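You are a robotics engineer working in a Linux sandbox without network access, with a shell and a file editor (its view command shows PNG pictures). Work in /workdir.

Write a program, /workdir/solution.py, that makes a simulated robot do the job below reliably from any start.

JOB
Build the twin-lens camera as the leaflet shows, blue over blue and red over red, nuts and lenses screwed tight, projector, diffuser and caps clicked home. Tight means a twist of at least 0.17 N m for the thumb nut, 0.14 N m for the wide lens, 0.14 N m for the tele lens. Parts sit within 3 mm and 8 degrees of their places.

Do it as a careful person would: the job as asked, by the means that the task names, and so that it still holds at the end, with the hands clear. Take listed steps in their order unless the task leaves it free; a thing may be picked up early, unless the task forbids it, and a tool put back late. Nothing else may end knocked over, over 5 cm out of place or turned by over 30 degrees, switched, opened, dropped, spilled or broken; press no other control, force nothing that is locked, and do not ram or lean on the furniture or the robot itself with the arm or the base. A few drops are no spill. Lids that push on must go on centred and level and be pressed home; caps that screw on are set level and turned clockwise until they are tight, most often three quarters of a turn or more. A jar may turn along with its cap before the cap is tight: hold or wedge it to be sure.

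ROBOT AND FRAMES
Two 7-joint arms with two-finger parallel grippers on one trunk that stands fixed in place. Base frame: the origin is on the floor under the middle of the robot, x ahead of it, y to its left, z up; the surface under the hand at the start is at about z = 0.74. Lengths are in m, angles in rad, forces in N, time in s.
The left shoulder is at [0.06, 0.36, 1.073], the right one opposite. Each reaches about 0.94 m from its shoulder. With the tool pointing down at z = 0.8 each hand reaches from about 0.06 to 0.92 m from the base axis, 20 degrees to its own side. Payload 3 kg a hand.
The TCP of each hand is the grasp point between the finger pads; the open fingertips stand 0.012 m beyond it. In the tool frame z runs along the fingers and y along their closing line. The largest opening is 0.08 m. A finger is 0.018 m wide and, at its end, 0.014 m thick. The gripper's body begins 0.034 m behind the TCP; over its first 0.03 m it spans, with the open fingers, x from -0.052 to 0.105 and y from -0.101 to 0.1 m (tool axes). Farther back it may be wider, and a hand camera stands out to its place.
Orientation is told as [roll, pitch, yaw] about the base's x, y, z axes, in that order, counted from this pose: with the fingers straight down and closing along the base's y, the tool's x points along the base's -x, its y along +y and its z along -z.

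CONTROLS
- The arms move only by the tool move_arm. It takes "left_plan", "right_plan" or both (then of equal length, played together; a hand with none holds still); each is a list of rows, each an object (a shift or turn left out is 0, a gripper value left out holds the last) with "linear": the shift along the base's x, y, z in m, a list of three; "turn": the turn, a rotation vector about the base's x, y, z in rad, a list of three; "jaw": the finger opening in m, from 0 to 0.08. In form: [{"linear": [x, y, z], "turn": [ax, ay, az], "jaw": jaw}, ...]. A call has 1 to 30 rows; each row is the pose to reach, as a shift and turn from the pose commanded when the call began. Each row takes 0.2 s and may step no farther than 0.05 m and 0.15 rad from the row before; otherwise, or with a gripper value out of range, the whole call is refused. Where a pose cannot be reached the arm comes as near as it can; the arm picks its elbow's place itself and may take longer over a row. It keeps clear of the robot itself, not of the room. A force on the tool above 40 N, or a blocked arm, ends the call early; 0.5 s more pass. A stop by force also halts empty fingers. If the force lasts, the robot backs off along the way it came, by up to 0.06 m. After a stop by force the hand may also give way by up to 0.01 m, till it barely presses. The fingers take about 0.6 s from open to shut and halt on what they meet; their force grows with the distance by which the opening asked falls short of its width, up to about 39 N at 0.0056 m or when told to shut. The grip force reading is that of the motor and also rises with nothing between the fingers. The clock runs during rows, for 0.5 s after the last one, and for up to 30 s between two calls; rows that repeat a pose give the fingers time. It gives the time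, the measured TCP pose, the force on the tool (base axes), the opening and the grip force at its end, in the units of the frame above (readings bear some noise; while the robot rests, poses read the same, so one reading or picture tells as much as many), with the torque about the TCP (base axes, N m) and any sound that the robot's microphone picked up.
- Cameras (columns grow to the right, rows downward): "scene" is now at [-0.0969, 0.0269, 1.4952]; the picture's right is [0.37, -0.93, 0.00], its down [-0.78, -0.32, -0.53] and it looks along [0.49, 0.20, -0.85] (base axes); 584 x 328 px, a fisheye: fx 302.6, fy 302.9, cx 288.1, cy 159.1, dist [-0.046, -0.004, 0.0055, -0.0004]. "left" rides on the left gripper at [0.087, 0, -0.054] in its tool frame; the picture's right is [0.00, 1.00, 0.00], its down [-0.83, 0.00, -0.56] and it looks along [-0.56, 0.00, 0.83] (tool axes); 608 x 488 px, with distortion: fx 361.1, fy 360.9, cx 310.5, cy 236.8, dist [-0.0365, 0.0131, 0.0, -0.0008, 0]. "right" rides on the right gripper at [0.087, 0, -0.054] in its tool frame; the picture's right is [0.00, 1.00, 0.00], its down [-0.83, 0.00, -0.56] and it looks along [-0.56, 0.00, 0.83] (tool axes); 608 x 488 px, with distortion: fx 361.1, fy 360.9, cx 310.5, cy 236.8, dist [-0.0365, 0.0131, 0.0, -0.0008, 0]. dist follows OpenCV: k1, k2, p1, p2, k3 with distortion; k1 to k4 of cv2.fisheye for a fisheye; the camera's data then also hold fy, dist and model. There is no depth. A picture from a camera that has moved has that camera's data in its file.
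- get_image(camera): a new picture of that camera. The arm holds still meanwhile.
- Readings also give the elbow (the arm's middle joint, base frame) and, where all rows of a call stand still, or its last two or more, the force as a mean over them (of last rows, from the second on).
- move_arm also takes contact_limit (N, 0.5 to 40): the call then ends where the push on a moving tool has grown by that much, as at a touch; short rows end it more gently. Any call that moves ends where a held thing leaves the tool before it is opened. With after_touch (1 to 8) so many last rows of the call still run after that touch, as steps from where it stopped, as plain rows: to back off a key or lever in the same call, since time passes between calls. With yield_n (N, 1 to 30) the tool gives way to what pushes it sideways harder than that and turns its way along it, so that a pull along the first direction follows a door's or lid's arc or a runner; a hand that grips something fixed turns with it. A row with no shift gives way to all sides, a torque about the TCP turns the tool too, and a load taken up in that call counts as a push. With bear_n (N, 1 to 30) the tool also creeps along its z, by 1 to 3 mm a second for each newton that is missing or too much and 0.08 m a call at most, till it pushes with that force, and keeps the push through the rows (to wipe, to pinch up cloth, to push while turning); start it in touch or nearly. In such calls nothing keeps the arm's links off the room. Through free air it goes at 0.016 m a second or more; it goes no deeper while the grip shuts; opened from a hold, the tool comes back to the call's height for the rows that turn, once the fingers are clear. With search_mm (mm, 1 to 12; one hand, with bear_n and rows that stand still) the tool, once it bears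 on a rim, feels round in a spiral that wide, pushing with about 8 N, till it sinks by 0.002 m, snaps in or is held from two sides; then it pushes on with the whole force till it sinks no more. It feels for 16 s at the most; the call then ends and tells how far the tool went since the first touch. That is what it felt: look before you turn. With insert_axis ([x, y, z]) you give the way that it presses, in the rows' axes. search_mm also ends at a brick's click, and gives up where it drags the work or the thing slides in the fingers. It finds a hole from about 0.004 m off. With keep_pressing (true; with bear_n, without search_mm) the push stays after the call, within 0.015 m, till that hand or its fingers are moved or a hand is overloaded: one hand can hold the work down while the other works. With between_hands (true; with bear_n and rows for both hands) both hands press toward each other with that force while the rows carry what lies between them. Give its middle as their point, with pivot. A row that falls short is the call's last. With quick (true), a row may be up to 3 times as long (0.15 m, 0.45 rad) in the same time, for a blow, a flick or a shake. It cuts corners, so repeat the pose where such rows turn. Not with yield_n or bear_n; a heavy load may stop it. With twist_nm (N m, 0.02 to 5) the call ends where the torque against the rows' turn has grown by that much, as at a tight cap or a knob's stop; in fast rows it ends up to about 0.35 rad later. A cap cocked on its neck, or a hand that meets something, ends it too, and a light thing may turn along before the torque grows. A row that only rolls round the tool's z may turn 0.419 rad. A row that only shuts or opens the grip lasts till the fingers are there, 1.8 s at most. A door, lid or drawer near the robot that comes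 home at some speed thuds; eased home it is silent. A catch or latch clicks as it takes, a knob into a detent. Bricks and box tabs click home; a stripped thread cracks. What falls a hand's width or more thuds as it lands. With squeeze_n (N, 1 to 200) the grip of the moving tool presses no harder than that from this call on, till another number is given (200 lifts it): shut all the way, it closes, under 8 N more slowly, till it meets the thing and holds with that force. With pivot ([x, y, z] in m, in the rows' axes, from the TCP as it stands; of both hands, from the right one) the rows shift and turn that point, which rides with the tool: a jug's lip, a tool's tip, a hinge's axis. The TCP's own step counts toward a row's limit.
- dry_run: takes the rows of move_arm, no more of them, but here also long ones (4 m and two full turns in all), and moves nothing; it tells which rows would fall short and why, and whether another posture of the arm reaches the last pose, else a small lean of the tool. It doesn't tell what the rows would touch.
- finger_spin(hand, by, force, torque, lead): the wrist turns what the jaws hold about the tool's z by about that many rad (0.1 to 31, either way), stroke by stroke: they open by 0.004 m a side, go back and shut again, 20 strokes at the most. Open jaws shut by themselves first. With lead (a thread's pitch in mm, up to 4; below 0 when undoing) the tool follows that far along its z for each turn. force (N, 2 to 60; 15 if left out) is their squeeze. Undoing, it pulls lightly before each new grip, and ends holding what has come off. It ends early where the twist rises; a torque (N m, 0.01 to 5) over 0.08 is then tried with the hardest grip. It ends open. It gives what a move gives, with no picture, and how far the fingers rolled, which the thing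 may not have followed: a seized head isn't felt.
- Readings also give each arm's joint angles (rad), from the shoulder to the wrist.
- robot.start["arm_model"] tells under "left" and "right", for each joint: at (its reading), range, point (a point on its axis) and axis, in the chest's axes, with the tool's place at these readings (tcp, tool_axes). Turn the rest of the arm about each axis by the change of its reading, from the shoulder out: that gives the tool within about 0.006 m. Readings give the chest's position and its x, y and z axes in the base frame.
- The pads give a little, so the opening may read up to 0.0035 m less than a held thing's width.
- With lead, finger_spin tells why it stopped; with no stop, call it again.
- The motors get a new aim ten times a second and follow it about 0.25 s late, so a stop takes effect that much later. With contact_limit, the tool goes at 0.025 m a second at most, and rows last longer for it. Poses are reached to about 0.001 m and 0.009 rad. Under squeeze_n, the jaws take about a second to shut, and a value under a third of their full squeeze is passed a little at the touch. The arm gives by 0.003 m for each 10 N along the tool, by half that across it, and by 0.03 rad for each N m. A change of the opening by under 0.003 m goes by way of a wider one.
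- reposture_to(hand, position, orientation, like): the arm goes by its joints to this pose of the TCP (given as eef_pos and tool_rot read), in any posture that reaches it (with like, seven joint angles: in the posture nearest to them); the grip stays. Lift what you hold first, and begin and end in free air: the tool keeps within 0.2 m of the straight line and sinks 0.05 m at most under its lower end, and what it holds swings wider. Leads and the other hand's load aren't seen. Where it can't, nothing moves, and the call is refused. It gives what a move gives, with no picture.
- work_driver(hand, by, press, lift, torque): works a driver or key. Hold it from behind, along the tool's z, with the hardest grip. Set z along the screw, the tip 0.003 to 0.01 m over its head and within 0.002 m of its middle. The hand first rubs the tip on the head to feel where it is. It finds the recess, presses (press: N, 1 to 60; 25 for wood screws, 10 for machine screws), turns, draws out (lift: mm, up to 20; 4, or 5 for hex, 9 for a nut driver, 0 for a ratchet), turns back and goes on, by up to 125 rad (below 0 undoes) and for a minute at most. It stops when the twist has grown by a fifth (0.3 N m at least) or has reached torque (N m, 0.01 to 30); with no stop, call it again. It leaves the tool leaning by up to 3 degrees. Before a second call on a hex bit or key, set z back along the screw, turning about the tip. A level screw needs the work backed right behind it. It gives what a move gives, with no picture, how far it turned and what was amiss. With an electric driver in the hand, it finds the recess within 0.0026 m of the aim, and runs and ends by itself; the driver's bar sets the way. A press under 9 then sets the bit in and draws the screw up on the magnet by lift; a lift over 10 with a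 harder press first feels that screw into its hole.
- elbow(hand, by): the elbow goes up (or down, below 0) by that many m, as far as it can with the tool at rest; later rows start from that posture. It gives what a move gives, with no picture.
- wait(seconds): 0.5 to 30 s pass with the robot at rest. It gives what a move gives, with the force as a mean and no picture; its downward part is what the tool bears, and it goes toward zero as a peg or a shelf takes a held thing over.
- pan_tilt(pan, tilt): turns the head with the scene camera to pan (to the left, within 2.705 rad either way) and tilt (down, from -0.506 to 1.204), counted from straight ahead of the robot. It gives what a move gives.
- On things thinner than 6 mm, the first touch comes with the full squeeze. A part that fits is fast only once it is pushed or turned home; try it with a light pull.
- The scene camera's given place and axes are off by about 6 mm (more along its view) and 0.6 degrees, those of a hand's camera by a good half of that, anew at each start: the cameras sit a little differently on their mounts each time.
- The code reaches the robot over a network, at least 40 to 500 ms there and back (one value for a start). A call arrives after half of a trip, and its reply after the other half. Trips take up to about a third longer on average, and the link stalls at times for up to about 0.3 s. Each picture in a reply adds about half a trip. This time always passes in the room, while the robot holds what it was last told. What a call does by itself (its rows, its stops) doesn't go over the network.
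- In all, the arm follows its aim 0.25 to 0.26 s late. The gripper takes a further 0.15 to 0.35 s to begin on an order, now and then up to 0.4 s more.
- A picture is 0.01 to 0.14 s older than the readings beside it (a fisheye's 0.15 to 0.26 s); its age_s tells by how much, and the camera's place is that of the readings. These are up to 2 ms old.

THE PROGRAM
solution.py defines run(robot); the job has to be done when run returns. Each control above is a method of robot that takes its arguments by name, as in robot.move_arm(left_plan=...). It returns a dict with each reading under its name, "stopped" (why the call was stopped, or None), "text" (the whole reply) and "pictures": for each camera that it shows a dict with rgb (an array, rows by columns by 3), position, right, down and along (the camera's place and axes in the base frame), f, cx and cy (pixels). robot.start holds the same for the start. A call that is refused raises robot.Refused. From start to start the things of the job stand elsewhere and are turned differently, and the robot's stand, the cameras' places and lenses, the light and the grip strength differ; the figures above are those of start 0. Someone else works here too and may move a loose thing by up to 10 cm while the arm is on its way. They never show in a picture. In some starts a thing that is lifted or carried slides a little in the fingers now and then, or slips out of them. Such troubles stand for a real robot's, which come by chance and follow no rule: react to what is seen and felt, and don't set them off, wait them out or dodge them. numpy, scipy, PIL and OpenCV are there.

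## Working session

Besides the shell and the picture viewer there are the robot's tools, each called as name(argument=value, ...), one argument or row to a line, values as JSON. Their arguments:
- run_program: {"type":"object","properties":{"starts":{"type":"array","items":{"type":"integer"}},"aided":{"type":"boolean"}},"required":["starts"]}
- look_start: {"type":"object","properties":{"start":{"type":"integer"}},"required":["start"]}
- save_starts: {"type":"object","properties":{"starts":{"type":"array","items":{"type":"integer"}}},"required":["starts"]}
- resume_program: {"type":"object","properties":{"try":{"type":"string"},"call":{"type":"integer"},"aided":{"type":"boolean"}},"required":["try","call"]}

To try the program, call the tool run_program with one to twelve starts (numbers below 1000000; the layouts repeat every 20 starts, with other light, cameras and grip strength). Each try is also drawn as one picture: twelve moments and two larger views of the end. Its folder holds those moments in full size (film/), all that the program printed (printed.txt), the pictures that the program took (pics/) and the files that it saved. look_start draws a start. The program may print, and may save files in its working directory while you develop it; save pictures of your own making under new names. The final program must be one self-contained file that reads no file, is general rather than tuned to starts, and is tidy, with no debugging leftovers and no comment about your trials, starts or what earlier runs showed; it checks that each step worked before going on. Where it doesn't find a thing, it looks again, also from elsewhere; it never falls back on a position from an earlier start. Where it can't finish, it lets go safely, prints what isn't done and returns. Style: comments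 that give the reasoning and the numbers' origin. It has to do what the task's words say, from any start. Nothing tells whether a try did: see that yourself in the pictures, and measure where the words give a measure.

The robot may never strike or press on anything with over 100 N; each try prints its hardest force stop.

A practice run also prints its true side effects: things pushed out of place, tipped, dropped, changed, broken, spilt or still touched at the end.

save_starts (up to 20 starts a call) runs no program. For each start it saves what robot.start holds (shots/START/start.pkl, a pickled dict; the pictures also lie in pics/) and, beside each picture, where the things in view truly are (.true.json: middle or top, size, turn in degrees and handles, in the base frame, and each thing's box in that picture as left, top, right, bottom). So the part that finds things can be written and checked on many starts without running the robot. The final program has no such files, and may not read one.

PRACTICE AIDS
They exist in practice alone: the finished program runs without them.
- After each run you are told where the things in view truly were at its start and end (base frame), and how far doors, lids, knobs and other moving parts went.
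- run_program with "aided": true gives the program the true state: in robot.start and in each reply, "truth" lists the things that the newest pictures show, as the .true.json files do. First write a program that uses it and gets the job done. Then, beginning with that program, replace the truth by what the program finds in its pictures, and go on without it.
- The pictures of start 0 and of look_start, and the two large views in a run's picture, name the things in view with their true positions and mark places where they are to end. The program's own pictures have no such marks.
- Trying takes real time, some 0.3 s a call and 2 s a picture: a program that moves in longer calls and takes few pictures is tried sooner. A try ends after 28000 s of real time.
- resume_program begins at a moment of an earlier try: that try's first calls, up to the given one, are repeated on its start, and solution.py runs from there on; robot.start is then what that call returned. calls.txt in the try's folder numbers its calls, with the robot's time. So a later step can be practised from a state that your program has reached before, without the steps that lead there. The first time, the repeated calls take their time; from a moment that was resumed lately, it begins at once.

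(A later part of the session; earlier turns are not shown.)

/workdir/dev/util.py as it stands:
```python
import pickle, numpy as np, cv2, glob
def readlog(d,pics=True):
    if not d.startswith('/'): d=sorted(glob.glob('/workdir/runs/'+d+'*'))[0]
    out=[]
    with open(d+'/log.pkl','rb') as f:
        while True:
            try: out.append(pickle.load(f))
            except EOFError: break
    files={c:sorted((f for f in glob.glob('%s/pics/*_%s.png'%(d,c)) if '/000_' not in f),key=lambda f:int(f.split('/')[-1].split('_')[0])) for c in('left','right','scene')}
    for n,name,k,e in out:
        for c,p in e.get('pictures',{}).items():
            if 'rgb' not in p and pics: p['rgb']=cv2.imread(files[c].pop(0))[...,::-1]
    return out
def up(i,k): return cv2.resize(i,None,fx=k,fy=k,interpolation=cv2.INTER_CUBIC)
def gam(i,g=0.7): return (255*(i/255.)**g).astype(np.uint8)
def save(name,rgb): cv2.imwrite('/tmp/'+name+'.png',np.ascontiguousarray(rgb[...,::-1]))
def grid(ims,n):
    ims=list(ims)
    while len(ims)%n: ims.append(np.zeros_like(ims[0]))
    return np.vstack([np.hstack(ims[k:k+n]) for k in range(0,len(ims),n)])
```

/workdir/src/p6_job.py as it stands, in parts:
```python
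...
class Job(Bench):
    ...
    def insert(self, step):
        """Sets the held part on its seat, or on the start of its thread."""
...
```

```bash
cd /workdir; cat src/p5_bench*
```

```text
# ---------------------------------------------------------------- the bench

Grip = namedtuple("Grip", "tip width")
# How high over a part's foot the fingertips go, and how wide the part is there (mm). The tips
# are as low as lets them clear the part's neighbours once it is in place.
GRIPS = {kind: Grip(tip * MM, width * MM) for kind, (tip, width) in {
    "board": (5.5, 26.6), "filter": (8, 19.4), "baffle": (10, 33), "projector": (13, 21.4),
    "spacer": (15, 15.4), "plate": (-4, 47.6), "nut": (6, 23.6), "diffuser": (9, 23),
    "wide": (20, 39.8), "tele": (37, 31), "blue cap": (2.5, 45.6), "red cap": (2.5, 36.6)}.items()}
TIP = 12 * MM
# The fingers stand this much wider than a part when they come down round it, or let go of it.
WIDE, AJAR = 14 * MM, 8 * MM
# The gripper as the other hand's camera shows it, 5 mm oversize: the slim body, the lump behind
# it, the camera on its stalk, the body's wider top, and the wrist.
BODY = [box((26, 106), -70, -29, ANY), box((29, 27), -70, -36, ANY, at=(-28, 0)),
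        box((55, 20), -110, -37, ANY, at=(55, 0)), box((57, 106), -110, -65, ANY),
        box((85, 106), -250, -100, ANY)]
# A hand this high over the table passes over the leaflet.
OVERHEAD = 0.295


def landing(held):
    """The hand's pitch for setting a held part down, and how far from upright it will then lie.

    The gripper may lean till it is 4 mm nearer the table than the part is. A part that gets well
    within its tipping angle that way will stand; any other is laid on its side.
    """
    pitches = np.arange(-0.6, 1.15, 0.01)
    downs = np.c_[-np.sin(pitches), 0 * pitches, np.cos(pitches)]
    gripper = gripper_at(np.zeros(6), 0).within(hand_at(np.zeros(6)))
    free = gripper.extent(downs) < held.extent(downs) + 4 * MM
    tilts = np.arccos(np.clip(-downs @ held.axes[:, 2], -1, 1))
    if held.kind in TWO_WAY:
        tilts = np.minimum(tilts, np.pi - tilts)
    foot = held.solids[0].radius or held.solids[0].half.min()
    best = np.argmin(tilts + 9 * ~free)
    if tilts[best] < 0.7 * np.arctan(foot / (0.55 * held.height)):
        return pitches[best], tilts[best], 0
    best = np.argmin(abs(tilts - np.pi / 2) + 9 * ~free)
    return pitches[best], abs(tilts[best] - np.pi / 2), np.pi / 2


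class Bench:
    """What is known of the table, and the moves and looks that depend on it."""

    def __init__(self, robot):
        self.arms = [Arm(robot, side) for side in ("left", "right")]
        self.unparked = list(self.arms)
        self.table = 0.74
        self.ground = Ground(self.table, [])
        # The work is the base and all that is fitted to it.
        self.loose, self.work, self.fixed = [], [], []
        self.aim, self.shunned = None, []  # The pose being tried, and those that led to trouble.
        self.seats = []  # Where a part that slips from the fingers may drop into place.

    def things(self, near, without=None):
        """The known things that may be in the way of a hand or a look at this point."""
        return [thing for thing in self.loose + self.work + self.fixed if thing is not without
                and flat(thing.position - near[:3]) < 0.2 + thing.radius]

    def obstacles(self, without=None):
        rims = [thing.edges(thing.position + UP)[0][::2]
                for thing in self.loose + self.work + self.fixed if thing is not without]
        return np.vstack(rims + [self.ground.leaflet])

    def gaps(self, pose, opening, points):
        """How much room the fingers' parts and the gripper's body have in this pose."""
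        near = np.hypot(*(points - drawn_back(pose, 0.1)[:3])[:, :2].T) < 0.25
        return gripper_at(pose, opening).gaps(points[near])

    def merit(self, arm, pose, opening, points, room=0.5 * MM):
        """Rates a pose by its room, up to 15 mm, then by the arm's ease; None if it won't do."""
        strain = max(arm.strain(pose), arm.strain(drawn_back(pose, 0.06)))
        if np.isinf(strain) or gripper_at(pose, opening).bottom < self.table - MM / 2:
            return None
        gaps = self.gaps(pose, opening, points)
        if gaps.min() < room:
            return None
        troubles = sum(flat(pose - bad) < 0.03 and abs(pose[5] - bad[5]) < 0.5
                       for bad in self.shunned)
        # The logarithm makes the first millimetres of room count most.
        ease = 8 * MM * np.log(np.minimum(gaps / MM, 15) + 2).sum()
        return ease - strain - troubles * 0.05

    def travel(self, arm, pose, opening=None):
        """Takes one hand to the pose, with the other one out of its way."""
        for other in [a for a in self.unparked if a is not arm]:
            self.park(other)
        self.unparked = [arm]
        self.cross(arm, pose, opening)
        if arm.pose[2] > pose[2] + 3 * MM:
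            arm.go(pose)

    def cross(self, arm, pose, opening=None):
        """Goes to the pose, or to above it, just high enough to clear everything by 15 mm, and
        by 20 mm with a held part, which may slide down between the pads."""
        points, stops = self.obstacles(), np.array([arm.pose, pose])
        if abs(stops[:, 4]).max() > 0.3 and abs(pose - arm.pose)[3:].max() > 0.1:
            # The hand travels and turns upright, and leans only at the ends of its way.
            stops = stops[[0, 0, 1, 1]]
            stops[1:3, 3:5] = 0

        def clear(pose):
            moving = [gripper_at(pose, 0.08)] + ([arm.load(pose)] if arm.held else [])
            return (min(thing.bottom for thing in moving) > self.table + 10 * MM
                    and self.gaps(pose, max(arm.opening, opening or 0), points).min() > 15 * MM
                    and all(load.gaps(points).min() > 20 * MM for load in moving[1:]))

        for level in np.arange(stops[:, 2].min(), 1.2, 0.01):
            stops[:, 2] = np.maximum(stops[:, 2], level)
            if all(map(clear, path_through(stops, 0.015))):
                break
        # Whatever falls from the hand rolls on at the hand's speed, so parts go at 0.1 m/s.
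        for leg in np.split(stops, [3]):
            arm.go(*leg, jaw=opening, step=0.02 if arm.held else 0.045)
            arm.unwind()

    def park(self, arm):
        """Takes a hand up in front of its own shoulder, with its slim side to the other arm."""
        self.cross(arm, np.r_[0.6, 0.38 * arm.sign, self.table + 0.34, 0, 0, -arm.sign * np.pi / 2])

    def look_from(self, arm, pose):
        """Looks from this pose, or from as near to it as reach and room allow."""
        pose, points, opening = pose.copy(), self.obstacles(), None if arm.held else 0.08
        out = pose[:2] - arm.shoulder[:2]
        # Drawn in closer than 0.35 m, an arm throws its elbow out behind.
        pose[:2] = arm.shoulder[:2] + out * np.clip(flat(out), 0.35, REACH - 0.02) / flat(out)
        while self.gaps(pose, opening or arm.opening, points).min() < 15 * MM:
            pose = raised(pose, 0.01)
        self.travel(arm, pose, opening)
        return arm.look()

    def nearest_arm(self, point):
        return min(self.arms, key=lambda arm: flat(point - arm.shoulder))

    # ------------------------------------------------------------ finding things

    def overviews(self, yaw):
        """Views of all that the arms reach. They slant by 23 degrees: steeper ones catch glare."""
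        for arm, ys in zip(self.arms[::-1], ((-0.3, -0.08), (0.14, 0.36, 0.58))):
            for k, y in enumerate(ys):
                for x in (0.42, 0.55, 0.68)[::(-1) ** k]:
                    pose = np.r_[x, y, self.table + OVERHEAD, 0, 0.2, yaw * arm.sign]
                    yield arm, self.look_from(arm, pose)

    def views_round(self, point):
        """Views of a point's surroundings from three sides."""
        arm = self.nearest_arm(point)
        for turn in (0, 2, -2):
            yaw = arm.easy_yaw(point) + turn
            yield self.look_from(arm, np.r_[point + rz(yaw) @ (0, 0, 0.19), 0, 0.1, yaw])

    def survey(self, wanted):
        """Finds the wanted things and the leaflet, and calibrates both cameras on the way."""
        views, sightings = [], []
        for yaw in (0, -1.2, 1):
            for arm, view in self.overviews(yaw):
                views.append((arm, view))
                sightings += detect(view, MODELS, self.table)
            self.ground = Ground(self.table, [view for _, view in views])
            if not self.take_stock(sightings, wanted):
                break
        if not self.work:
            raise Missing("the base was not found")
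        for arm in self.arms:
            self.calibrate(arm)
        base, sightings = self.work, []
        for arm, view in views:
            view.remount(arm.mount)
            sightings += detect(view, MODELS, self.table)
        self.ground = Ground(self.table, [view for _, view in views])
        self.take_stock(sightings, wanted)
        self.work = base
        dbg_stock(self, sightings)  #DBG

    def take_stock(self, sightings, wanted):
        """Sets up the bench from the sightings; tells how many things are missing."""
        things = elect(sightings, wanted)
        self.work = [thing for thing in things if thing.kind == "base"]
        self.loose = [thing for thing in things if thing.kind != "base"]
        self.fixed = [Thing("rails", thing.position - UP * PLATE_REST * MM, thing.axes, RAILS)
                      for thing in things if thing.kind == "plate"]
        return len(wanted) - len(things)

    def calibrate(self, arm):
        """Finds how the camera sits on the hand, from eight views round the base or a part."""
        thing = self.work[0]
        if flat(thing.position - arm.shoulder) > REACH - 0.05:
            thing = min(self.loose, key=lambda t: abs(flat(t.position - arm.shoulder) - 0.62))
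        for _ in range(3):
            views = []
            for k, turn in enumerate(np.linspace(2.2, -2.2, 8)):
                yaw = arm.easy_yaw(thing.position) + turn
                aside = (0, 0.05 * (-1) ** k, 0.13 + 0.03 * (k % 3 == 0))
                pose = np.r_[thing.position + rz(yaw) @ aside, 0, 0, yaw]
                views.append(self.look_from(arm, pose))
            mount, found, share = fit_mount(views, thing, arm.mount,
                                            self.things(thing.position, thing))
            dbg("calibrate", arm.side, thing.kind, mount * 1000, found.position * 1000, share)  #DBG
            if share > 0.6:
                arm.mount = mount
                if thing is self.work[0]:
                    self.work = [found]
                return
            thing = self.find_work()[0] if thing is self.work[0] else self.seek_anew(thing)
        raise Trouble(f"the {arm.side} camera could not be calibrated")

    def sites(self, kind, first):
        """Places at which to look closely for a part: this one, then any odd ones within 0.45 m."""
        yield np.r_[first[:2], self.table]
        for yaw in (0, -1):
            known = self.loose + self.work + self.fixed
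            clues = [Clues(view, known, self.ground) for _, view in self.overviews(yaw)]
            for suspect in suspects(clues, kind, known, self.ground.around(first, 0.45))[:4]:
                yield np.r_[suspect.position[:2], self.table]

    def is_gone(self, part, views):
        """Whether the views show the place of a standing part, but none of them the part."""
        others = self.things(part.position, part)
        scores = [match(view, slide(view, part, 4 * MM, (0,), others), others, halo=True)
                  for view in views if in_sight(view, part, others) > 0.9]
        return self.stands(part) and max(scores, default=1) < 0.5

    def search(self, kind, site, gone):
        """The best find for a part round a site, with its score. What falls may push other things
        aside: the work is followed, and loose parts that have left their places go to gone."""
        views = list(self.views_round(site))
        if flat(site - self.work[0].position) < 0.2:
            any(self.follow_work(view, []) for view in views)
        gone += [part for part in self.things(site)
                 if part in self.loose and self.is_gone(part, views)]
        self.loose = [part for part in self.loose if part not in gone]
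        known = self.loose + self.work + self.fixed
        clues = [Clues(view, known, self.ground) for view in views]
        seats, best = [seat for seat in self.seats if seat.kind == kind], (0, None)
        for suspect in suspects(clues, kind, known, self.ground.around(site, 0.15)):
            if best[0] < SURE:
                best = max(best, hunt(clues, suspect, known, self.table, seats),
                           key=lambda found: found[0])
                dbg("seek", kind, suspect.position[:2] * 1000, round(best[0], 2), best[1].middle * 1000, round(np.degrees(best[1].tilt)), dbg_truth(best[1]))  #DBG
        return best

    def seek(self, kind, first):
        """Finds a part that is not on the bench's list, however it lies, and puts it there."""
        gone = []
        for site in self.sites(kind, first):
            score, part = self.search(kind, site, gone)
            if 0.25 < score < SURE and flat(part.middle - site) > 0.04:
                score, part = self.search(kind, np.r_[part.middle[:2], self.table], gone)
            if score > LIKELY:
                if part.tilt < 0.01 and abs(part.position[2] - self.table) < 2.5 * MM:
                    part = Thing(kind, [*part.position[:2], self.table], rz(part.yaw))
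                self.loose.append(part)
                for other in gone:
                    dbg("gone", other.kind)  #DBG
                    self.seek(other.kind, other.middle)
                return part
        raise Missing(f"no {kind} was found")

    def seek_anew(self, part):
        self.loose.remove(part)
        return self.seek(part.kind, part.middle)

    def stands(self, part):
        """Whether the part is upright on the table, or the plate level on the table or its rails."""
        return part.tilt < 0.01 and part.position[2] < self.table + (PLATE_REST + 2) * MM

    def follow_work(self, view, others, reach=8 * MM, swing=0.06):
        """Updates the work's place, since it slides at a light push; False if it is not seen."""
        whole = merged(self.work)
        others = others + [t for t in self.things(whole.position) if t not in self.work]
        starts = [whole, locate(view, whole, reach, others, swing)[0]]
        found, share = pin_down(view, starts, (5 * MM, 5 * MM, 0, 0, 0, 0.04), others)
        # Slivers of the parts inside may be too thin to show their colour.
        score = match(view, found, others, halo=True, floor=0.3)
        dbg("  work", (found.position - whole.position) * 1000, round(found.yaw - whole.yaw, 4), round(share, 2), round(score, 2), dbg_truth(self.work[0].within(whole).on(found)))  #DBG
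        if share < 0.4 or score < 0.6:
            return False
        self.work = [thing.within(whole).on(found) for thing in self.work]
        return True

    def find_work(self):
        overviews = (view for yaw in (0, -1) for _, view in self.overviews(yaw))
        for view in chain(self.views_round(self.work[0].position), overviews):
            if self.follow_work(view, []) or self.follow_work(view, [], 0.12, 0.5):
                return self.work
        raise Missing("the base was not found again")

    # ------------------------------------------------------------ choosing grips

    def grips(self, arm, part, leans=(0,)):
        """The ways to take a part from above: merit, pose and width; the best come first."""
        grip, points, found = GRIPS[part.kind], self.obstacles(part), []
        yaws, offsets = np.arange(0, 6.2, np.pi / 24), [0]
        if part.kind == "plate":
            # Only across its width, and anywhere between its rails.
            yaws, offsets = (0, np.pi), np.arange(-48, 49, 12) * MM
        elif part.kind == "board":
            # At these angles its barrel is narrowest; at others it turns between the pads.
            yaws = np.radians(np.arange(15, 360, 30))
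        for yaw, lean, offset in grid(yaws, leans, offsets):
            # A leaning finger's corner, 9 mm off its middle, hangs lower than its tip would.
            position = part.point([offset, 0, grip.tip + TIP + 9 * MM * abs(lean)])
            turn = Rotation.from_matrix(part.axes) * Rotation.from_euler("yz", (lean, yaw))
            roll, pitch, yaw = turn.as_euler("xyz")
            pose = np.r_[position, roll, pitch, arm.wound(yaw, position)]
            pose = raised(pose, max(0, self.table + MM - hand_at(pose, grip.width + WIDE).bottom))
            merit = self.merit(arm, pose, grip.width + WIDE, points)
            if merit is not None:
                found.append((merit - 0.03 * abs(lean) - 0.5 * abs(offset), pose, grip.width))
        return sorted(found, key=lambda option: -option[0])

    def rescues(self, arm, part):
        """The ways to take a small part however it lies: across its axis or by its ends, a board
        also by its edges. Those come first after which it can be set down most nearly upright."""
        tops = part.middle + grid(*[np.arange(-60, 61, 5) * MM] * 2, [0])
        tops[:, 2] = surface(self.things(part.middle, part), tops)
        points = np.vstack([self.obstacles(part), tops[np.isfinite(tops[:, 2])]])
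        own, found = part.edges(part.middle + UP)[0], []
        level = min(part.axes.T[:2], key=lambda axis: abs(axis[2]))
        for yaw in np.arctan2(level[1], level[0]) + np.arange(24) * np.pi / 12:
            # How nearly the closing line runs along each of the part's axes.
            along = abs(rz(yaw)[:, 1] @ part.axes)
            holds = [(GRIPS[part.kind].width, share, along[2]) for share in (0.5, 0.75)]
            holds += [(part.height, 0.5, flat(along))]
            if part.kind == "board":
                holds += [(2 * part.solids[0].half[0], 0.1, np.sqrt(1.000001 - max(along[:2]) ** 2))]
            # The pads square a part that is up to 0.2 rad askew. The fingertips go 3 or 7 mm
            # past its middle.
            for width, share, skew in (hold for hold in holds if hold[2] < 0.2):
                for pitch, depth in grid(np.arange(-0.6, 0.7, 0.1), (3 * MM, 7 * MM)):
                    middle = part.point(UP * part.height * share)
                    pose = drawn_back(np.r_[middle, 0, pitch, arm.wound(yaw, middle)], TIP - depth)
                    merit = self.merit(arm, pose, width + WIDE, points)
                    if merit is not None and self.gaps(pose, width + AJAR, own).min() > 0:
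                        _, left, rest = landing(part.within(hand_at(pose)))
                        merit += 5 * depth - 0.1 * (rest + skew + left) - 0.01 * abs(pitch)
                        found.append((merit, pose, width))
        return sorted(found, key=lambda option: -option[0])

    def free_places(self, part, arms, wish):
        """Places on bare table that these arms reach. Those come first that are near, have the
        wished room (m) round them, and are 0.1 m from the table's edge."""
        bare = cv2.distanceTransform(self.ground.bare.astype(np.uint8), cv2.DIST_L2, 5)
        good = np.minimum(bare * Ground.CELL, self.ground.inland) > part.radius + 0.015
        for arm in arms:
            good &= abs(np.linalg.norm((self.ground.cells - arm.shoulder)[..., :2], axis=2) - 0.53) < 0.2
        spots, inland = self.ground.cells[good][::7], self.ground.inland[good][::7]
        room = cKDTree(self.obstacles(part)[:, :2]).query(spots[:, :2])[0] - part.radius
        merits = (np.minimum(room, wish) + 0.3 * np.minimum(inland, 0.1)
                  - 0.1 * np.hypot(*(spots - part.position)[:, :2].T))
        return [spots[k] for k in np.argsort(-merits) if room[k] > 0.02]
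```

```bash
cd /workdir; cat src/p6_job*
```

```text
# ---------------------------------------------------------------- the job

Step = namedtuple("Step", "kind host x z mouth click thread twist", defaults=(False, 0, 0))
# The leaflet's steps. Each part goes on its host, x mm along the base, its foot z mm over the
# table; mouth mm higher it first meets what guides it. A thread takes it down the last so many
# mm, and twist is the least that counts as tight (N m).
EYES, STUDS = (-EYE_X, EYE_X), (-STUD_X, STUD_X)
STEPS = ([Step("board", "base", x, 22, 7.2) for x in EYES]
         + [Step("filter", "board", x, 30.7, 5.5) for x in EYES]
         + [Step("baffle", "board", x, 24, 21) for x in EYES]
         + [Step("projector", "base", 0, 19.3, 7, click=True)]
         + [Step("spacer", "base", x, 18, 45) for x in STUDS]
         + [Step("plate", "base", 0, 48, 15)]
         + [Step("nut", "base", x, 54, 9, thread=5.7, twist=0.17) for x in STUDS]
         + [Step("diffuser", "plate", 0, 49, 5.2, click=True),
            Step("wide", "plate", -EYE_X, 54, 4.3, thread=4.3, twist=0.14),
            Step("tele", "plate", EYE_X, 54, 4.3, thread=4.3, twist=0.14),
            Step("blue cap", "wide", -EYE_X, 84.5, 9.8, click=True),
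            Step("red cap", "tele", EYE_X, 104.5, 9.7, click=True)])
PITCH = 1 * MM
# Squeezes (N): parts slide in the fingers under 15 N; 200 stands for the hardest grip.
FIRM, HARDEST = 28, 200


class Job(Bench):
    """Builds the camera with the arm that reaches it best; the other one hands parts over."""

    def __init__(self, robot):
        super().__init__(robot)
        self.builder, self.troubled, self.doubts = self.arms[0], False, []

    def prepare(self):
        self.survey(["base"] + [step.kind for step in STEPS])
        large = [thing for thing in self.work + self.loose if thing.kind in ("base", "plate")]
        self.builder = min(self.arms,
                           key=lambda arm: max(flat(t.position - arm.shoulder) for t in large))

    def do(self, step):
        """Carries out one step, with up to six tries."""
        for tries_left in reversed(range(6)):
            try:
                self.seats = [self.seat(step).moved(UP * step.thread * MM)]
                self.recover()
                self.fetch(step)
                self.insert(step)
                if step.thread:
                    self.screw(step)
                self.confirm(step)
                return
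            except Trouble as trouble:
                print(f"{step.kind}: {trouble}")
                self.troubled = True
                if not tries_left or isinstance(trouble, Missing):
                    raise

    def host(self, step):
        place = self.work[0].point([step.x * MM, 0, 0])
        return min((thing for thing in self.work if thing.kind == step.host),
                   key=lambda thing: flat(thing.position - place))

    def seat(self, step):
        """The step's part as it is to end."""
        host = self.host(step)
        x, y, _ = host.point([step.x * MM if host.kind in ("base", "plate") else 0, 0, 0])
        return Thing(step.kind, [x, y, self.table + step.z * MM], rz(self.work[0].yaw))

    def seating(self, step, held, yaw, height=0):
        """The pose that brings a held part so many mm over its seat, as near this yaw as fits."""
        seat = self.seat(step)
        if step.kind in KEYED:
            part = held.on(hand_at(pose_for(held, seat.position, yaw)))
            yaw += wrap(seat.yaw - part.yaw, KEYED[step.kind])
        return pose_for(held, seat.position + UP * height * MM, yaw)

    def seatings(self, step, held, room):
        """The yaws at which the builder can seat a held part, with their merits, the best first."""
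        arm, points, found = self.builder, self.obstacles(), []
        for turn in np.arange(-WRIST, WRIST, 1.3 if step.kind in KEYED else 0.1):
            pose = self.seating(step, held, arm.easy_yaw(self.seat(step).position) + turn)
            merit = self.merit(arm, pose, GRIPS[step.kind].width + AJAR, points, room)
            if merit is not None:
                found.append((merit, pose[5]))
        return sorted(found, reverse=True)

    # ------------------------------------------------------------ taking parts

    def fetch(self, step):
        """Ends with the step's part in the builder's fingers, held upright."""
        for _ in range(8):
            parts = [thing for thing in self.loose if thing.kind == step.kind]
            # One that has fallen comes first: it may lie in the way.
            part = min(parts or [self.seek(step.kind, self.work[0].position)], key=lambda thing: (
                self.stands(thing), flat(thing.position - self.seat(step).position)))
            ready = self.stands(part) or part.kind == "plate"
            grips = self.grips(self.builder, part) if ready else []
            if part.kind in KEYED:
                grips = [(merit + seatings[0][0], pose, width) for merit, pose, width in grips
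                         if (seatings := self.seatings(step, part.within(hand_at(pose)), MM))]
            if grips:
                if self.pick(self.builder, part, *max(grips, key=lambda grip: grip[0])[1:]):
                    return
                continue
            # It is too far off, hemmed in or fallen: it has to be moved, or else a neighbour first.
            nearest = sorted(self.loose, key=lambda thing: (
                thing is not part, footprint_gap(thing, part.middle)))
            if not any(self.shift(thing) for thing in nearest
                       if thing is part or footprint_gap(thing, part.middle) < part.radius + 0.04):
                raise Trouble(f"there is no room to take the {part.kind}")
        raise Trouble(f"the {step.kind} could not be taken")

    def shift(self, part):
        """Has either arm, leaning if need be, move a part to a free place; False if neither can."""
        options = [(arm, *grip) for arm in self.arms for grip in (
            self.grips(arm, part, np.linspace(-0.45, 0.45, 7))
            if self.stands(part) or part.kind == "plate" else self.rescues(arm, part))[:1]]
        if options:
            arm, _, pose, width = max(options, key=lambda option: option[1])
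            dbg("  shift", arm.side, part.kind, round(np.degrees(part.tilt)), np.degrees(pose[3:]), width * 1000, np.degrees(landing(part.within(hand_at(pose)))))  #DBG
            if self.pick(arm, part, pose, width):
                self.set_down(arm)
        return bool(options)

    def sight(self, arm, part, reach, least=GOOD_MATCH):
        """The part as a new picture shows it within reach (m) of its place, or None."""
        view, others = arm.look(), self.things(part.position, part)
        if self.stands(part):
            found, score = locate(view, part, reach, others)
        else:
            # A fallen part was measured from three sides; a fifth of its edges show it is still there.
            (found, score), least = fit([view], part, spread_of(part, 0.3 * MM, 0), others), 0.2
        dbg("  pick", part.kind, (found.position - part.position) * 1000, round(score, 2), dbg_truth(found))  #DBG
        return found if score > least else None

    def pick(self, arm, part, pose, width):
        """Takes the part in about this pose. False if it is elsewhere; it is then found anew."""
        self.aim = pose
        offset, turn = pose[:3] - part.position, pose[5] - part.yaw
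        # Two looks, the second with the fingertips just over the part: it may be moved any time.
        over = depth_in_hand(part, pose) + 5 * MM
        self.travel(arm, drawn_back(pose, over + 0.03), width + WIDE)
        for reach in (10 * MM, 3 * MM):
            found = self.sight(arm, part, reach)
            if not found:
                self.seek_anew(part)
                return False
            self.loose[self.loose.index(part)], part = found, found
            pose = np.r_[part.position + offset, pose[3:5],
                         pose[5] + wrap(part.yaw + turn - pose[5], np.pi / 2)]
            if reach > 3 * MM:
                arm.go(drawn_back(pose, over))
        arm.settle(drawn_back(pose, over))
        if arm.feel(pose, 3 * MM):
            # Within 2.5 mm of the aim it is the table or the part's own foot.
            short = np.linalg.norm(arm.pose[:3] - pose[:3])
            if short > 2.5 * MM:
                raise Trouble(f"the hand met something beside the {part.kind}")
            pose = drawn_back(pose, short + 1.5 * MM)
        arm.settle(pose)
        arm.shut(FIRM)
        found = self.sight(arm, part, 2 * MM, 0.5) if self.stands(part) else part
        if abs(arm.opening - width + MM) > 3 * MM or not found:
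            raise Trouble(f"the {part.kind} is not well between the fingers")
        self.loose.remove(part)
        arm.held, arm.width = found.within(hand_at(arm.pose)), width
        # The pads centre the part along their closing line.
        arm.held.position[1] -= arm.held.middle[1]
        dbg("  held", found.within(hand_at(arm.pose)).position * 1000, arm.opening, dbg_truth(found))  #DBG
        arm.go(raised(arm.pose, 0.02), step=0.01)
        return True

    def set_down(self, arm):
        """Sets the held part, upright if it can, on a free place where the builder can take it."""
        part, points = arm.load(), self.obstacles()
        pitch, left, rest = landing(arm.held)

        def resting(place, yaw):
            pose = np.r_[0, 0, 0, 0, pitch, yaw]
            lowest = min(arm.load(pose).bottom, gripper_at(pose, arm.width + AJAR).bottom)
            return pose + np.r_[(place - arm.load(pose).middle)[:2], place[2] - lowest, 0, 0, 0]

        def rate(pose):
            poses = [pose]
            if rest:
                # A part laid on its side has to suit the grip that will then stand it up.
                lying = arm.load(pose)
                yaw = arm.wound(np.arctan2(*-lying.axes[1::-1, 2]), pose)
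                poses.append(drawn_back(np.r_[lying.middle, 0, -0.3, yaw], TIP))
            merits = [self.merit(arm, pose, arm.width + AJAR, points) for pose in poses]
            return None if None in merits or max(map(arm.strain, poses)) > 0.1 else sum(merits)

        for place in self.free_places(part, {arm, self.builder}, 0.12 if rest else 0.07)[:300]:
            poses = [resting(place, arm.easy_yaw(place) + t) for t in np.arange(-2.4, 2.5, 0.3)]
            options = [(merit, pose) for pose in poses if (merit := rate(pose)) is not None]
            if options and self.grips(self.builder, Thing(part.kind, place)):
                break
        else:
            raise Trouble(f"there is no free place for the {part.kind}")
        self.aim = pose = max(options, key=lambda option: option[0])[1]
        dbg("  set down", arm.side, part.kind, pose[:3] * 1000, np.degrees(np.r_[pose[3:], left, rest]))  #DBG
        self.travel(arm, raised(pose, 0.025))
        spare = gripper_at(pose, arm.width + AJAR).bottom - self.table
        arm.feel(raised(pose, -min(spare, 6 * MM)))
        part = arm.load()
        if rest or left > 0.1:
            self.loose.append(part)
            self.let_go(arm, part)
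            self.seek_anew(part)
        else:
            self.loose.append(Thing(part.kind, [*part.position[:2], self.table], rz(part.yaw)))
            self.let_go(arm, part)

    def let_go(self, arm, part):
        arm.open(arm.width + AJAR)
        arm.go(drawn_back(arm.pose, depth_in_hand(part, arm.pose) + 0.02), step=0.015)

    # ------------------------------------------------------------ fitting parts

    def stroke_range(self, step):
        """The widest span of yaws through which the open hand can turn at the step's seat."""
        yaws = np.sort([yaw for _, yaw in self.seatings(step, self.builder.held, 0.5 * MM)])
        spans = np.split(yaws, 1 + np.flatnonzero(np.diff(yaws) > 0.15))
        span = max(spans, key=len)
        if len(span) < 3:
            raise Trouble(f"there is no room to turn the {step.kind}")
        return span[0], span[-1]

    def line_up(self, step):
        """Brings the held part just over its seat, going by pictures of both; gives the yaw."""
        arm = self.builder
        for _ in range(5):
            # The grip was chosen with room to spare, and the fingers' model is 1 mm oversize.
            seatings = self.seatings(step, arm.held, -MM)
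            if not seatings:
                raise Trouble(f"there is no room to seat the {step.kind}")
            yaw = self.stroke_range(step)[1] - 0.15 if step.thread else seatings[0][1]
            self.aim = self.seating(step, arm.held, yaw)
            if step.kind == "plate":
                # From straight above, the plate hides all of the base.
                aside = rz(yaw) @ (0, 0.06, 0)
                aside *= -np.sign(aside @ (self.aim[:3] - arm.shoulder))
                view = self.look_from(arm, self.aim + np.r_[aside + UP * 0.035, 0, 0, 0])
                if not self.follow_work(view, [arm.load()]):
                    self.find_work()
            self.travel(arm, self.seating(step, arm.held, yaw, step.mouth + 24))
            arm.feel(self.seating(step, arm.held, yaw, step.mouth + 4), 4 * MM)
            view = arm.look()
            self.check_grip(view)
            if step.kind != "plate":
                if not self.follow_work(view, [arm.load()]):
                    self.find_work()
                    continue
                self.refine_host(step, view)
            pose = self.seating(step, arm.held, yaw, step.mouth + 2)
            # After a larger change the picture is taken again.
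            if flat(pose - arm.pose) < 3 * MM and abs(pose - arm.pose)[3:].max() < 0.06:
                arm.settle(pose)
                return yaw
        raise Trouble(f"the {step.kind} could not be lined up")

    def insert(self, step):
        """Sets the held part on its seat, or on the start of its thread."""
        arm = self.builder

        def short():
            return (arm.load().position[2] - self.seat(step).position[2]) / MM - step.thread

        for _ in range(3):
            yaw = self.line_up(step)
            dbg("  aim", dbg_truth(arm.load()), dbg_truth(self.work[0]))  #DBG
            arm.heard = ""
            arm.feel(self.seating(step, arm.held, yaw, step.thread - 2))
            dbg("  touch", round(short(), 1), arm.heard, dbg_truth(arm.load()))  #DBG
            if short() > 1.5:
                arm.rows([{}] * 2, bear_n=8, search_mm=4)
                dbg("  search", round(short(), 1), arm.heard, dbg_truth(arm.load()))  #DBG
            for force in (14, 24):
                if step.click and "snap" not in arm.heard:
                    arm.shut(HARDEST)
                    arm.rows([{}] * 8, bear_n=force)
                    dbg("  press", force, round(short(), 1), arm.heard, dbg_truth(arm.load()))  #DBG
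            if "snap" in arm.heard if step.click else short() < 2:
                return
            arm.go(raised(arm.pose, (step.mouth + 8 - step.thread - short()) * MM), step=0.01)
        raise Trouble(f"the {step.kind} did not go in")

    def check_grip(self, view):
        """Measures how the held part has slid or turned between the pads."""
        arm = self.builder
        part = arm.load()
        spans = (4 * MM, 0, 4 * MM, 0, 0.05 if part.kind == "plate" else 0.15,
                 0.3 if part.kind == "board" else 0)
        found, share = pin_down(view, [part], spans, self.work, view.hand.axes)
        if share < 0.6:
            slid = [part.moved(view.hand.axes[:, 2] * by * MM) for by in (7, 14, 21)]
            found, share = pin_down(view, [found] + slid, spans, self.work, view.hand.axes)
        dbg("  grip", (found.position - part.position) @ view.hand.axes * 1000, np.degrees(turn_between(part.axes, found.axes) @ view.hand.axes), round(share, 2), round(match(view, found, self.work), 2), dbg_truth(part), dbg_truth(found))  #DBG
        if share < 0.4:
            raise Trouble(f"the {part.kind} is not well between the fingers")
        # A shift along the line of sight is measured only to 1.5 mm. What shows as less than
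        # 2.5 px is therefore left as it was measured on the table.
        outline = part.edges(view.position)[0]
        if np.percentile(np.hypot(*(view.project(found.point(part.local(outline)))
                                    - view.project(outline)).T), 80) > 2.5:
            dbg("  grip changed")  #DBG
            arm.held = found.within(view.hand)

    def refine_host(self, step, view):
        """A host has up to 1 mm of play on the base, so it is measured by itself as well."""
        host = self.host(step)
        others = [thing for thing in self.work if thing is not host] + [self.builder.load()]
        found, share = fit([view], host, spread_of(host, 0.5 * MM, 0.004), others, widths=(2, 1.5))
        dbg("  host", (found.position - host.position) * 1000, round(found.yaw - host.yaw, 4), round(share, 2))  #DBG
        if share > 0.5:
            self.work[self.work.index(host)] = found

    def roll(self, by, **options):
        """Rolls the builder's hand about the vertical in the longest rows allowed."""
        count = 1 + int(abs(by) / 0.4)
        return self.builder.rows([{"turn": [0, 0, by * (k + 1) / count]} for k in range(count)],
                                 **options)

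    def screw(self, step):
        """Turns the part down its thread stroke by stroke, and then tight."""
        arm, (low, high) = self.builder, self.stroke_range(step)
        grip, full = GRIPS[step.kind], 2 * np.pi * step.thread * MM / PITCH
        x, y, _ = arm.load().position
        arm.held, turned, seated, peaks = None, 0, False, []

        def take_anew(yaw):
            rest = np.clip(full - turned, 0, full) * PITCH / (2 * np.pi)
            arm.open(grip.width + AJAR)
            self.roll(yaw - arm.pose[5])
            arm.settle(np.r_[x, y, self.table + step.z * MM + rest + grip.tip + TIP, 0, 0, yaw])

        while turned < 1.6 * full:
            before = arm.pose[5]
            if seated:
                peak = self.tighten(step, low)
                seated = peak > 0.1
                peaks += [peak] if seated else []
            else:
                # The first stroke presses a little, so that the thread takes.
                free = self.roll(low - before, twist_nm=0.12, **({} if turned else {"bear_n": 3}))
                seated = not free or arm.twist > 0.1
            turned += before - arm.pose[5]
            dbg("  stroke", round(turned, 1), not seated, arm.twist, (arm.pose[:3] - (x, y, self.table)) * 1000)  #DBG
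            if peaks and turned < full - 4 * np.pi:
                break
            # A weak grip slips at about 0.2 N m but gains a degree with each pass, so each
            # further pass may do with less of a margin: from a half down to a tenth.
            if peaks and (max(peaks) > (1.6 - 0.1 * len(peaks)) * step.twist or len(peaks) == 5):
                if max(peaks) < 1.1 * step.twist:
                    self.doubts.append(f"the {step.kind} took a twist of only {max(peaks):.2f} N m")
                return
            take_anew(high)
            if not seated:
                arm.shut(16)
        turned = min(turned, full)
        while turned > -np.pi:
            take_anew(low)
            arm.shut(HARDEST)
            self.roll(high - low)
            turned -= high - low
        arm.held = Thing(step.kind, [0, 0, grip.tip + TIP], TOOL_DOWN)
        raise Trouble(f"the {step.kind} did not run down its thread")

    def tighten(self, step, low):
        """Turns on in small steps with the hardest grip; gives the highest twist that lasted.

        A reading is off by 0.02 N m, so three in a row are averaged. It ends at one and a half
        times the twist that is asked: the base would turn along at about 0.4 N m.
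        """
        arm = self.builder
        zero = np.mean([arm.robot.wait(seconds=0.5)[f"{arm.side}_moment"][2] for _ in range(3)])
        arm.shut(HARDEST)
        twists, peak = [0, 0], 0
        while arm.pose[5] > low + 0.05 and len(twists) < 30 and peak < 1.5 * step.twist:
            self.roll(-0.05)
            twists.append(arm.twist - zero)
            peak = max(peak, np.mean(twists[-3:]))
        dbg("  tighten", round(zero, 3), round(peak, 3), np.round(twists[2:], 2).tolist(), arm.heard)  #DBG
        return peak

    def confirm(self, step):
        """Lets go, and sees from up to three sides whether the part sits in its place."""
        arm = self.builder
        grip, held = arm.pose.copy(), arm.held
        self.let_go(arm, self.seat(step))
        for view in chain([arm.look()], islice(self.views_round(grip[:3]), 2)):
            if self.follow_work(view, [self.seat(step)]):
                seat = self.seat(step)
                spans = 3 * MM, 3 * MM, 0, 0, 0, 0.1 if step.kind in KEYED else 0
                found, share = pin_down(view, [seat], spans, self.work)
                dbg("  confirm", step.kind, (found.position - seat.position) * 1000, round(found.yaw - seat.yaw, 4), round(share, 2), round(match(view, found, self.work), 2), dbg_truth(found), dbg_truth(seat))  #DBG
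                if (share > 0.45 and flat(found.position - seat.position) < 2 * MM
                        and abs(wrap(found.yaw - seat.yaw)) < 0.07):
                    self.work.append(found)
                    return
        if step.click or step.thread:
            # The click or the twist has shown it to be fast; pulling at it would lift the base.
            self.work.append(self.seat(step))
            return
        self.travel(arm, drawn_back(grip, held.height), GRIPS[step.kind].width + WIDE)
        arm.feel(grip, 3 * MM)
        arm.shut(FIRM)
        arm.held = held
        raise Trouble(f"the {step.kind} is not in its place")

    def recover(self):
        """Gets a hand out of wherever a step ended, and a part in it back onto the table."""
        if not self.troubled:
            return
        self.troubled = False
        if self.aim is not None:
            self.shunned.append(self.aim)
        for arm in self.unparked:
            lost = arm.load() if arm.has_lost_part() else None
            if lost or not arm.held:
                arm.open(min(0.08, arm.opening + AJAR))
            with suppress(Trouble):
                arm.move(drawn_back(arm.pose, 0.06), step=0.01)
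            if lost:
                self.seek(lost.kind, lost.middle)
            elif arm.held:
                self.set_down(arm)
            else:
                for part in [part for part in self.loose if not self.stands(part)][:1]:
                    self.seek_anew(part)


def run(robot):
    job, steps = Job(robot), list(STEPS)
    try:
        job.prepare()
        while steps:
            dbg("==", steps[0].kind, steps[0].x)  #DBG
            job.do(steps[0])
            steps.pop(0)
    except Trouble as trouble:
        print(f"Stopped: {trouble}. Not done: {', '.join(step.kind for step in steps)}.")
    try:
        job.recover()
        for arm in job.unparked:
            job.park(arm)
    except Trouble as trouble:
        print(f"The hands are not parked: {trouble}.")
    if not steps:
        print(", but ".join(["The camera is built"] + job.doubts) + ".")
```

```bash
cd /workdir; cat build.sh dev/debug.py dev/inject.py dev/digest.sh
```

```text
#!/bin/bash
# ./build.sh [final]
cd /workdir
if [ "$1" = final ]; then cat src/p*.py | grep -v '#DBG$' > solution.py; else cat src/p*.py dev/debug.py $1 > solution.py; fi
python -m py_compile solution.py && wc -l solution.py; rm -rf __pycache__


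# ---- development only
import pickle, time
np.set_printoptions(precision=1, suppress=True, linewidth=200)
DBG = {"n": 0, "t": 0, "truth": [], "t0": time.time()}
NAMES = {'base':'camera base','board':'sensor board','filter':'filter cell','baffle':'light baffle','spacer':'spacer','plate':'front plate','nut':'thumb nut','projector':'dot projector','diffuser':'diffuser','wide':'wide lens','tele':'tele lens','blue cap':'lens cap','red cap':'lens cap'}
def dbg(*a): print(f"[{DBG['n']} {DBG['t']:.0f}s]", *a, flush=True)
def dbg_reply(arm, reply, options):
    s = reply["stopped"]
    if s and not any(w in s for w in ("as much as was asked", "twist", "torque")): dbg("  STOP", s[:150], np.r_[arm.pose[:3] * 1000, np.degrees(arm.pose[3:])])
    for l in reply["text"].splitlines():
        if "heard" in l and "snap" not in l: dbg("  HEARD", l)
def dbg_view(arm, view): view.n = DBG["n"]; DBG.setdefault("views", {})[view.n] = view if DBG.get("keep") else None
def dbg_truth(thing):
    T = [t for t in DBG["truth"] if t["name"] == NAMES[thing.kind]]
    if not T: return ""
    c = thing.point([0, 0, thing.height / 2])
    t = min(T, key=lambda t: np.linalg.norm(c - t["centre"]))
    return f"T{(np.array(t['centre']) - c) * 1000}" + (f"tilt{t['tilt']}" if t["tilt"] else "") + (f"yaw{wrap(t['yaw'] - np.degrees(thing.yaw), 90):.0f}" if thing.kind in KEYED else "")
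def dbg_stock(bench, sightings):
    for c in bench.work + bench.loose:
        s = [round(s, 2) for s, t in sightings if t.kind == c.kind and flat(t.position - c.position) < .012]
        dbg("  stock", c.kind, c.position * 1000, round(np.degrees(c.yaw)), sorted(s)[::-1])
    dbg("  wrong", len(sightings), "leaflet", len(bench.ground.leaflet))
class TimeUp(BaseException): pass
class Log:
    def __init__(s, robot): s._r = robot; s.start = robot.start; s.Refused = robot.Refused
    def __getattr__(s, name):
        f = getattr(s._r, name)
        def g(**k):
            if time.time() - DBG['t0'] > DBG.get('limit', 3000) and not DBG.get('replay'): raise TimeUp()
            r = f(**k); DBG["n"] += 1; DBG["t"] = r.get("time_s", DBG["t"])
            DBG["truth"] = r.get("truth") or []
            if not DBG.get("replay"):
                e = {a: b for a, b in r.items() if a != "pictures"}
                e["pictures"] = {c: {a: b for a, b in p.items() if a != "rgb"} for c, p in r.get("pictures", {}).items()}
                with open("log.pkl", "ab") as o: pickle.dump((DBG["n"], name, k, e), o)
            return r
        return g
_run = run
def run(robot):
    if not DBG.get("replay"):
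        st = dict(robot.start); st["pictures"] = {c: {a: b for a, b in p.items() if a != "rgb"} for c, p in st["pictures"].items()}
        pickle.dump(st, open("start.pkl", "wb"))
    try: _run(Log(robot))
    except TimeUp: dbg('TIME UP')
    dbg("real time", round(time.time() - DBG["t0"]), "cpu", round(time.process_time()))


# ---- development only: lets parts fall in mid-move, like a slip
INJ = {"p": 0.0, "max": 99, "n": 0, "last": None}
_getattr = Log.__getattr__
def _inj(s, name):
    g = _getattr(s, name)
    if name != "move_arm": return g
    def h(**k):
        side = "left" if "left_plan" in k else "right"; rows = k[side + "_plan"]; last = INJ["last"]
        if "rng" not in INJ: INJ["rng"] = np.random.default_rng(int(abs(s.start["left_eef_pos"][0] * 1e4 + s.start["right_eef_pos"][1] * 1e6)) + INJ.get("seed", 0))
        rng = INJ["rng"]
        held = last and last[side + "_opening"] > 0.01 and last[side + "_grasp_force"] > 10
        if (held and len(k) == 1 and len(rows) >= 4 and "jaw" not in rows[0] and INJ["n"] < INJ["max"]
                and max(flat(r.get("linear", (0, 0, 0))) for r in rows) > 0.04 and INJ.get("ok", lambda: True)() and rng.random() < INJ["p"]):
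            INJ["n"] += 1
            r = int(rng.integers(0, len(rows))); w = last[side + "_opening"] + 0.012
            rows = [dict(row) for row in rows[:r + 4]]
            while len(rows) < r + 4: rows.append(dict(rows[-1]))
            for row in rows[r:]: row["jaw"] = min(w, 0.08)
            g(**{side + "_plan": rows[:30]})
            out = g(**{side + "_plan": [{"jaw": 0}]})
            out["stopped"] = "injected slip"
            dbg("INJECTED at row", r, "of", len(k[side + "_plan"]))
        else:
            out = g(**k)
        INJ["last"] = out
        return out
    return h
Log.__getattr__ = _inj
#!/bin/bash
# troubles of runs
for r in "$@"; do echo "#### $r"; grep -v -e unwind -e stock -e ' wrong' -e '  host' -e '  work' -e '  pick' -e '  aim' -e 'it sank' -e '  stroke' -e '  held' -e '  confirm' -e '  grip' -e '  touch' -e '  search' -e '  press' -e '== ' -e 'set down' -e tighten -e 'seek .* \[\]' $r/printed.txt | cut -c1-230 | uniq | head -${N:-25}; done
```

```bash
cd /workdir; sed -n '/TOPPLED red cap/,/DONE red cap/p' runs/031_start137/printed.txt | cut -c1-190 | grep -v unwind | head -70; ./build.sh
```

```text
[228 461s] TOPPLED red cap [(array([ 447., -152.,  746.]), 0)]
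[240 490s] seek red cap [ 448. -150.] 0.94 [ 446.5 -151.7  745.9] 180 T[ 0.5 -0.3  0.1]
[240 490s]   shift left red cap 180 [  0.  -11.5  -0. ] 36.6 [56.7 21.8 90. ]
[246 514s]   pick red cap [ 0.1 -0.   0. ] 0.97 T[ 0.4 -0.3  0.1]
[249 518s]   pick red cap [-0.1  0.   0. ] 0.92 T[ 0.5 -0.3  0.1]
[252 524s]   held [-1.4  0.1  2.2] 0.0366 T[ 0.5 -0.3  0.1]
[253 526s]   set down left red cap [ 321.5 -190.3  767.3] [   0.    56.1 -177.8   22.2   90. ]
[274 577s] seek red cap [ 296. -190.] 0.78 [ 289.  -188.8  747.1] 174 T[-0.   0.8 -1.1]tilt180
[274 577s]   shift left red cap 174 [  0.  -22.9 -11.3] 36.6 [56.1  6.4 90. ]
[279 599s]   pick red cap [-0.3  0.2  0. ] 0.51 T[ 0.3  0.6 -1.1]tilt180
[282 602s]   pick red cap [-0.2  0.2  0. ] 0.39 T[ 0.5  0.4 -1.1]tilt180
[291 615s]   held [-2.8 -0.2  3.5] 0.0368 T[ 0.5 -0.6 -1.1]tilt180
[292 617s]   set down left red cap [ 312.9 -186.2  767.3] [   0.    56.1 -178.3    6.6   90. ]
[312 669s] seek red cap [ 316. -186.] 0.95 [ 316.9 -186.6  758.9] 90 T[0.1 0.6 0.1]tilt90
[312 669s]   shift left red cap 90 [  0.  -17.2   2.9] 36.6 [51.  21.7  0. ]
[317 691s]   pick red cap [-0.1  0.   0. ] 1.0 T[0.2 0.6 0.1]tilt90
[320 694s]   pick red cap [-0.1  0.   0. ] 0.96 T[0.4 0.6 0.1]tilt90
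[330 710s]   held [-8.1  0.4  7.2] 0.0365 T[ 0.4 -0.4 -0.9]tilt90
[331 711s]   set down left red cap [ 377.4 -182.3  761. ] [   0.    50.4 -173.2   22.1    0. ]
[351 762s] seek red cap [ 376. -182.] 0.96 [ 376.8 -182.4  746.6] 180 T[ 0.2  0.4 -0.6]tilt180
[351 762s]   shift left red cap 180 [  0.  -17.2 -15. ] 36.6 [56.7 16.1 90. ]
[358 788s]   pick red cap [-0.1  0.   0. ] 0.97 T[ 0.3  0.4 -0.6]tilt180
[361 791s]   pick red cap [-0.4  0.3  0. ] 0.93 T[ 0.7  0.1 -0.6]tilt180
[369 804s]   held [-1.4 -0.4  3.6] 0.0364 T[ 0.7  0.1 -0.6]tilt180
[370 805s]   set down left red cap [ 320.1 -190.3  767.9] [   0.    56.7 -177.8   16.1   90. ]
[390 855s] seek red cap [ 344. -186.] 0.97 [ 342.8 -186.6  746.6] 180 T[ 0.2  0.6 -0.6]tilt180
[390 855s]   shift left red cap 180 [   0.   -17.2 -105. ] 36.6 [56.7 16.1 90. ]
[396 880s]   pick red cap [0.1 0.3 0. ] 0.99 T[ 0.1  0.3 -0.6]tilt180
[399 883s]   pick red cap [-0.1  0.   0. ] 0.89 T[ 0.3  0.3 -0.6]tilt180
[406 894s]   held [-1.4 -0.1  3.7] 0.0368 T[ 0.3  0.3 -0.6]tilt180
[407 896s]   set down left red cap [ 320.1 -190.3  767.9] [   0.    56.7 -177.8   16.1   90. ]
[425 940s] seek red cap [ 352. -194.] 0.98 [ 351.3 -192.5  746.9] 0 T[-0.3  0.5 -0.9]tilt180
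[429 957s]   pick red cap [-0.2 -0.3  0. ] 0.97 T[-0.2  0.8  0.1]tilt180
[432 961s]   pick red cap [-0.3 -0.1  0. ] 0.98 T[0.2 0.9 0.1]tilt180
[437 968s]   pick red cap [ 0.2 -0.2  0. ] 0.96 T[-0.   1.1  0.1]tilt180
[437 968s]   held [-0.2 -0.  15.4] 0.0365 T[-0.   1.1  0.1]tilt180
[438 970s]   set down left red cap [ 380.1 -181.8  755.4] [   0.     0.  -121.6    0.1    0. ]
[442 979s] DONE red cap
1956 solution.py
```

```bash
cd /workdir/dev; cat pics.py; ./py pics.py 031_start137 232 240; cp /tmp/a.png /tmp/a1.png; ./py pics.py 031_start137 414 432; cat /workdir/src/p1_models.py | grep -n cap
```

```text
import sys; sys.path.insert(0,'/workdir/dev')
from util import *
L=readlog(sys.argv[1]); lo=int(sys.argv[2]) if len(sys.argv)>2 else 0; hi=int(sys.argv[3]) if len(sys.argv)>3 else 10**9
full=len(sys.argv)>4
ims=[]
for n,name,k,e in L:
    if name=='get_image' and lo<=n<=hi:
        i=list(e['pictures'].values())[0]['rgb'][::-1,::-1]
        i=cv2.resize(i,(456,366),interpolation=cv2.INTER_AREA) if full else i[:300,130:470]
        ims.append(cv2.putText(np.ascontiguousarray(gam(i,0.75)),str(n),(4,14),0,0.5,(255,255,0)))
    if e.get('stopped') and 'passed its limit' in e['stopped']: print(n,e['stopped'][:90],e['left_eef_pos'],e['left_tool_rot'])
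save('a',grid(ims,4 if full else 5))
55:    "blue cap": [tube(23, 0, 11.7, BLUE)],
56:    "red cap": [tube(18.4, 0, 11.7, RED)],
```

```bash
cd /workdir/dev; cat > /tmp/t.py <<'E'
import sys; sys.path.insert(0,'/workdir/dev')
from util import *
L=readlog('031_start137')
ims=[]
for n,name,k,e in L:
    if name=='get_image' and (232<=n<=250 or 414<=n<=432 or 300<=n<=318):
        i=list(e['pictures'].values())[0]['rgb'][::-1,::-1]
        ims.append(cv2.putText(np.ascontiguousarray(gam(i[60:360,150:450],0.9)),str(n),(4,14),0,0.5,(255,255,0)))
save('a',grid(ims,5))
E
./py /tmp/t.py
```

```text
(no output)
```

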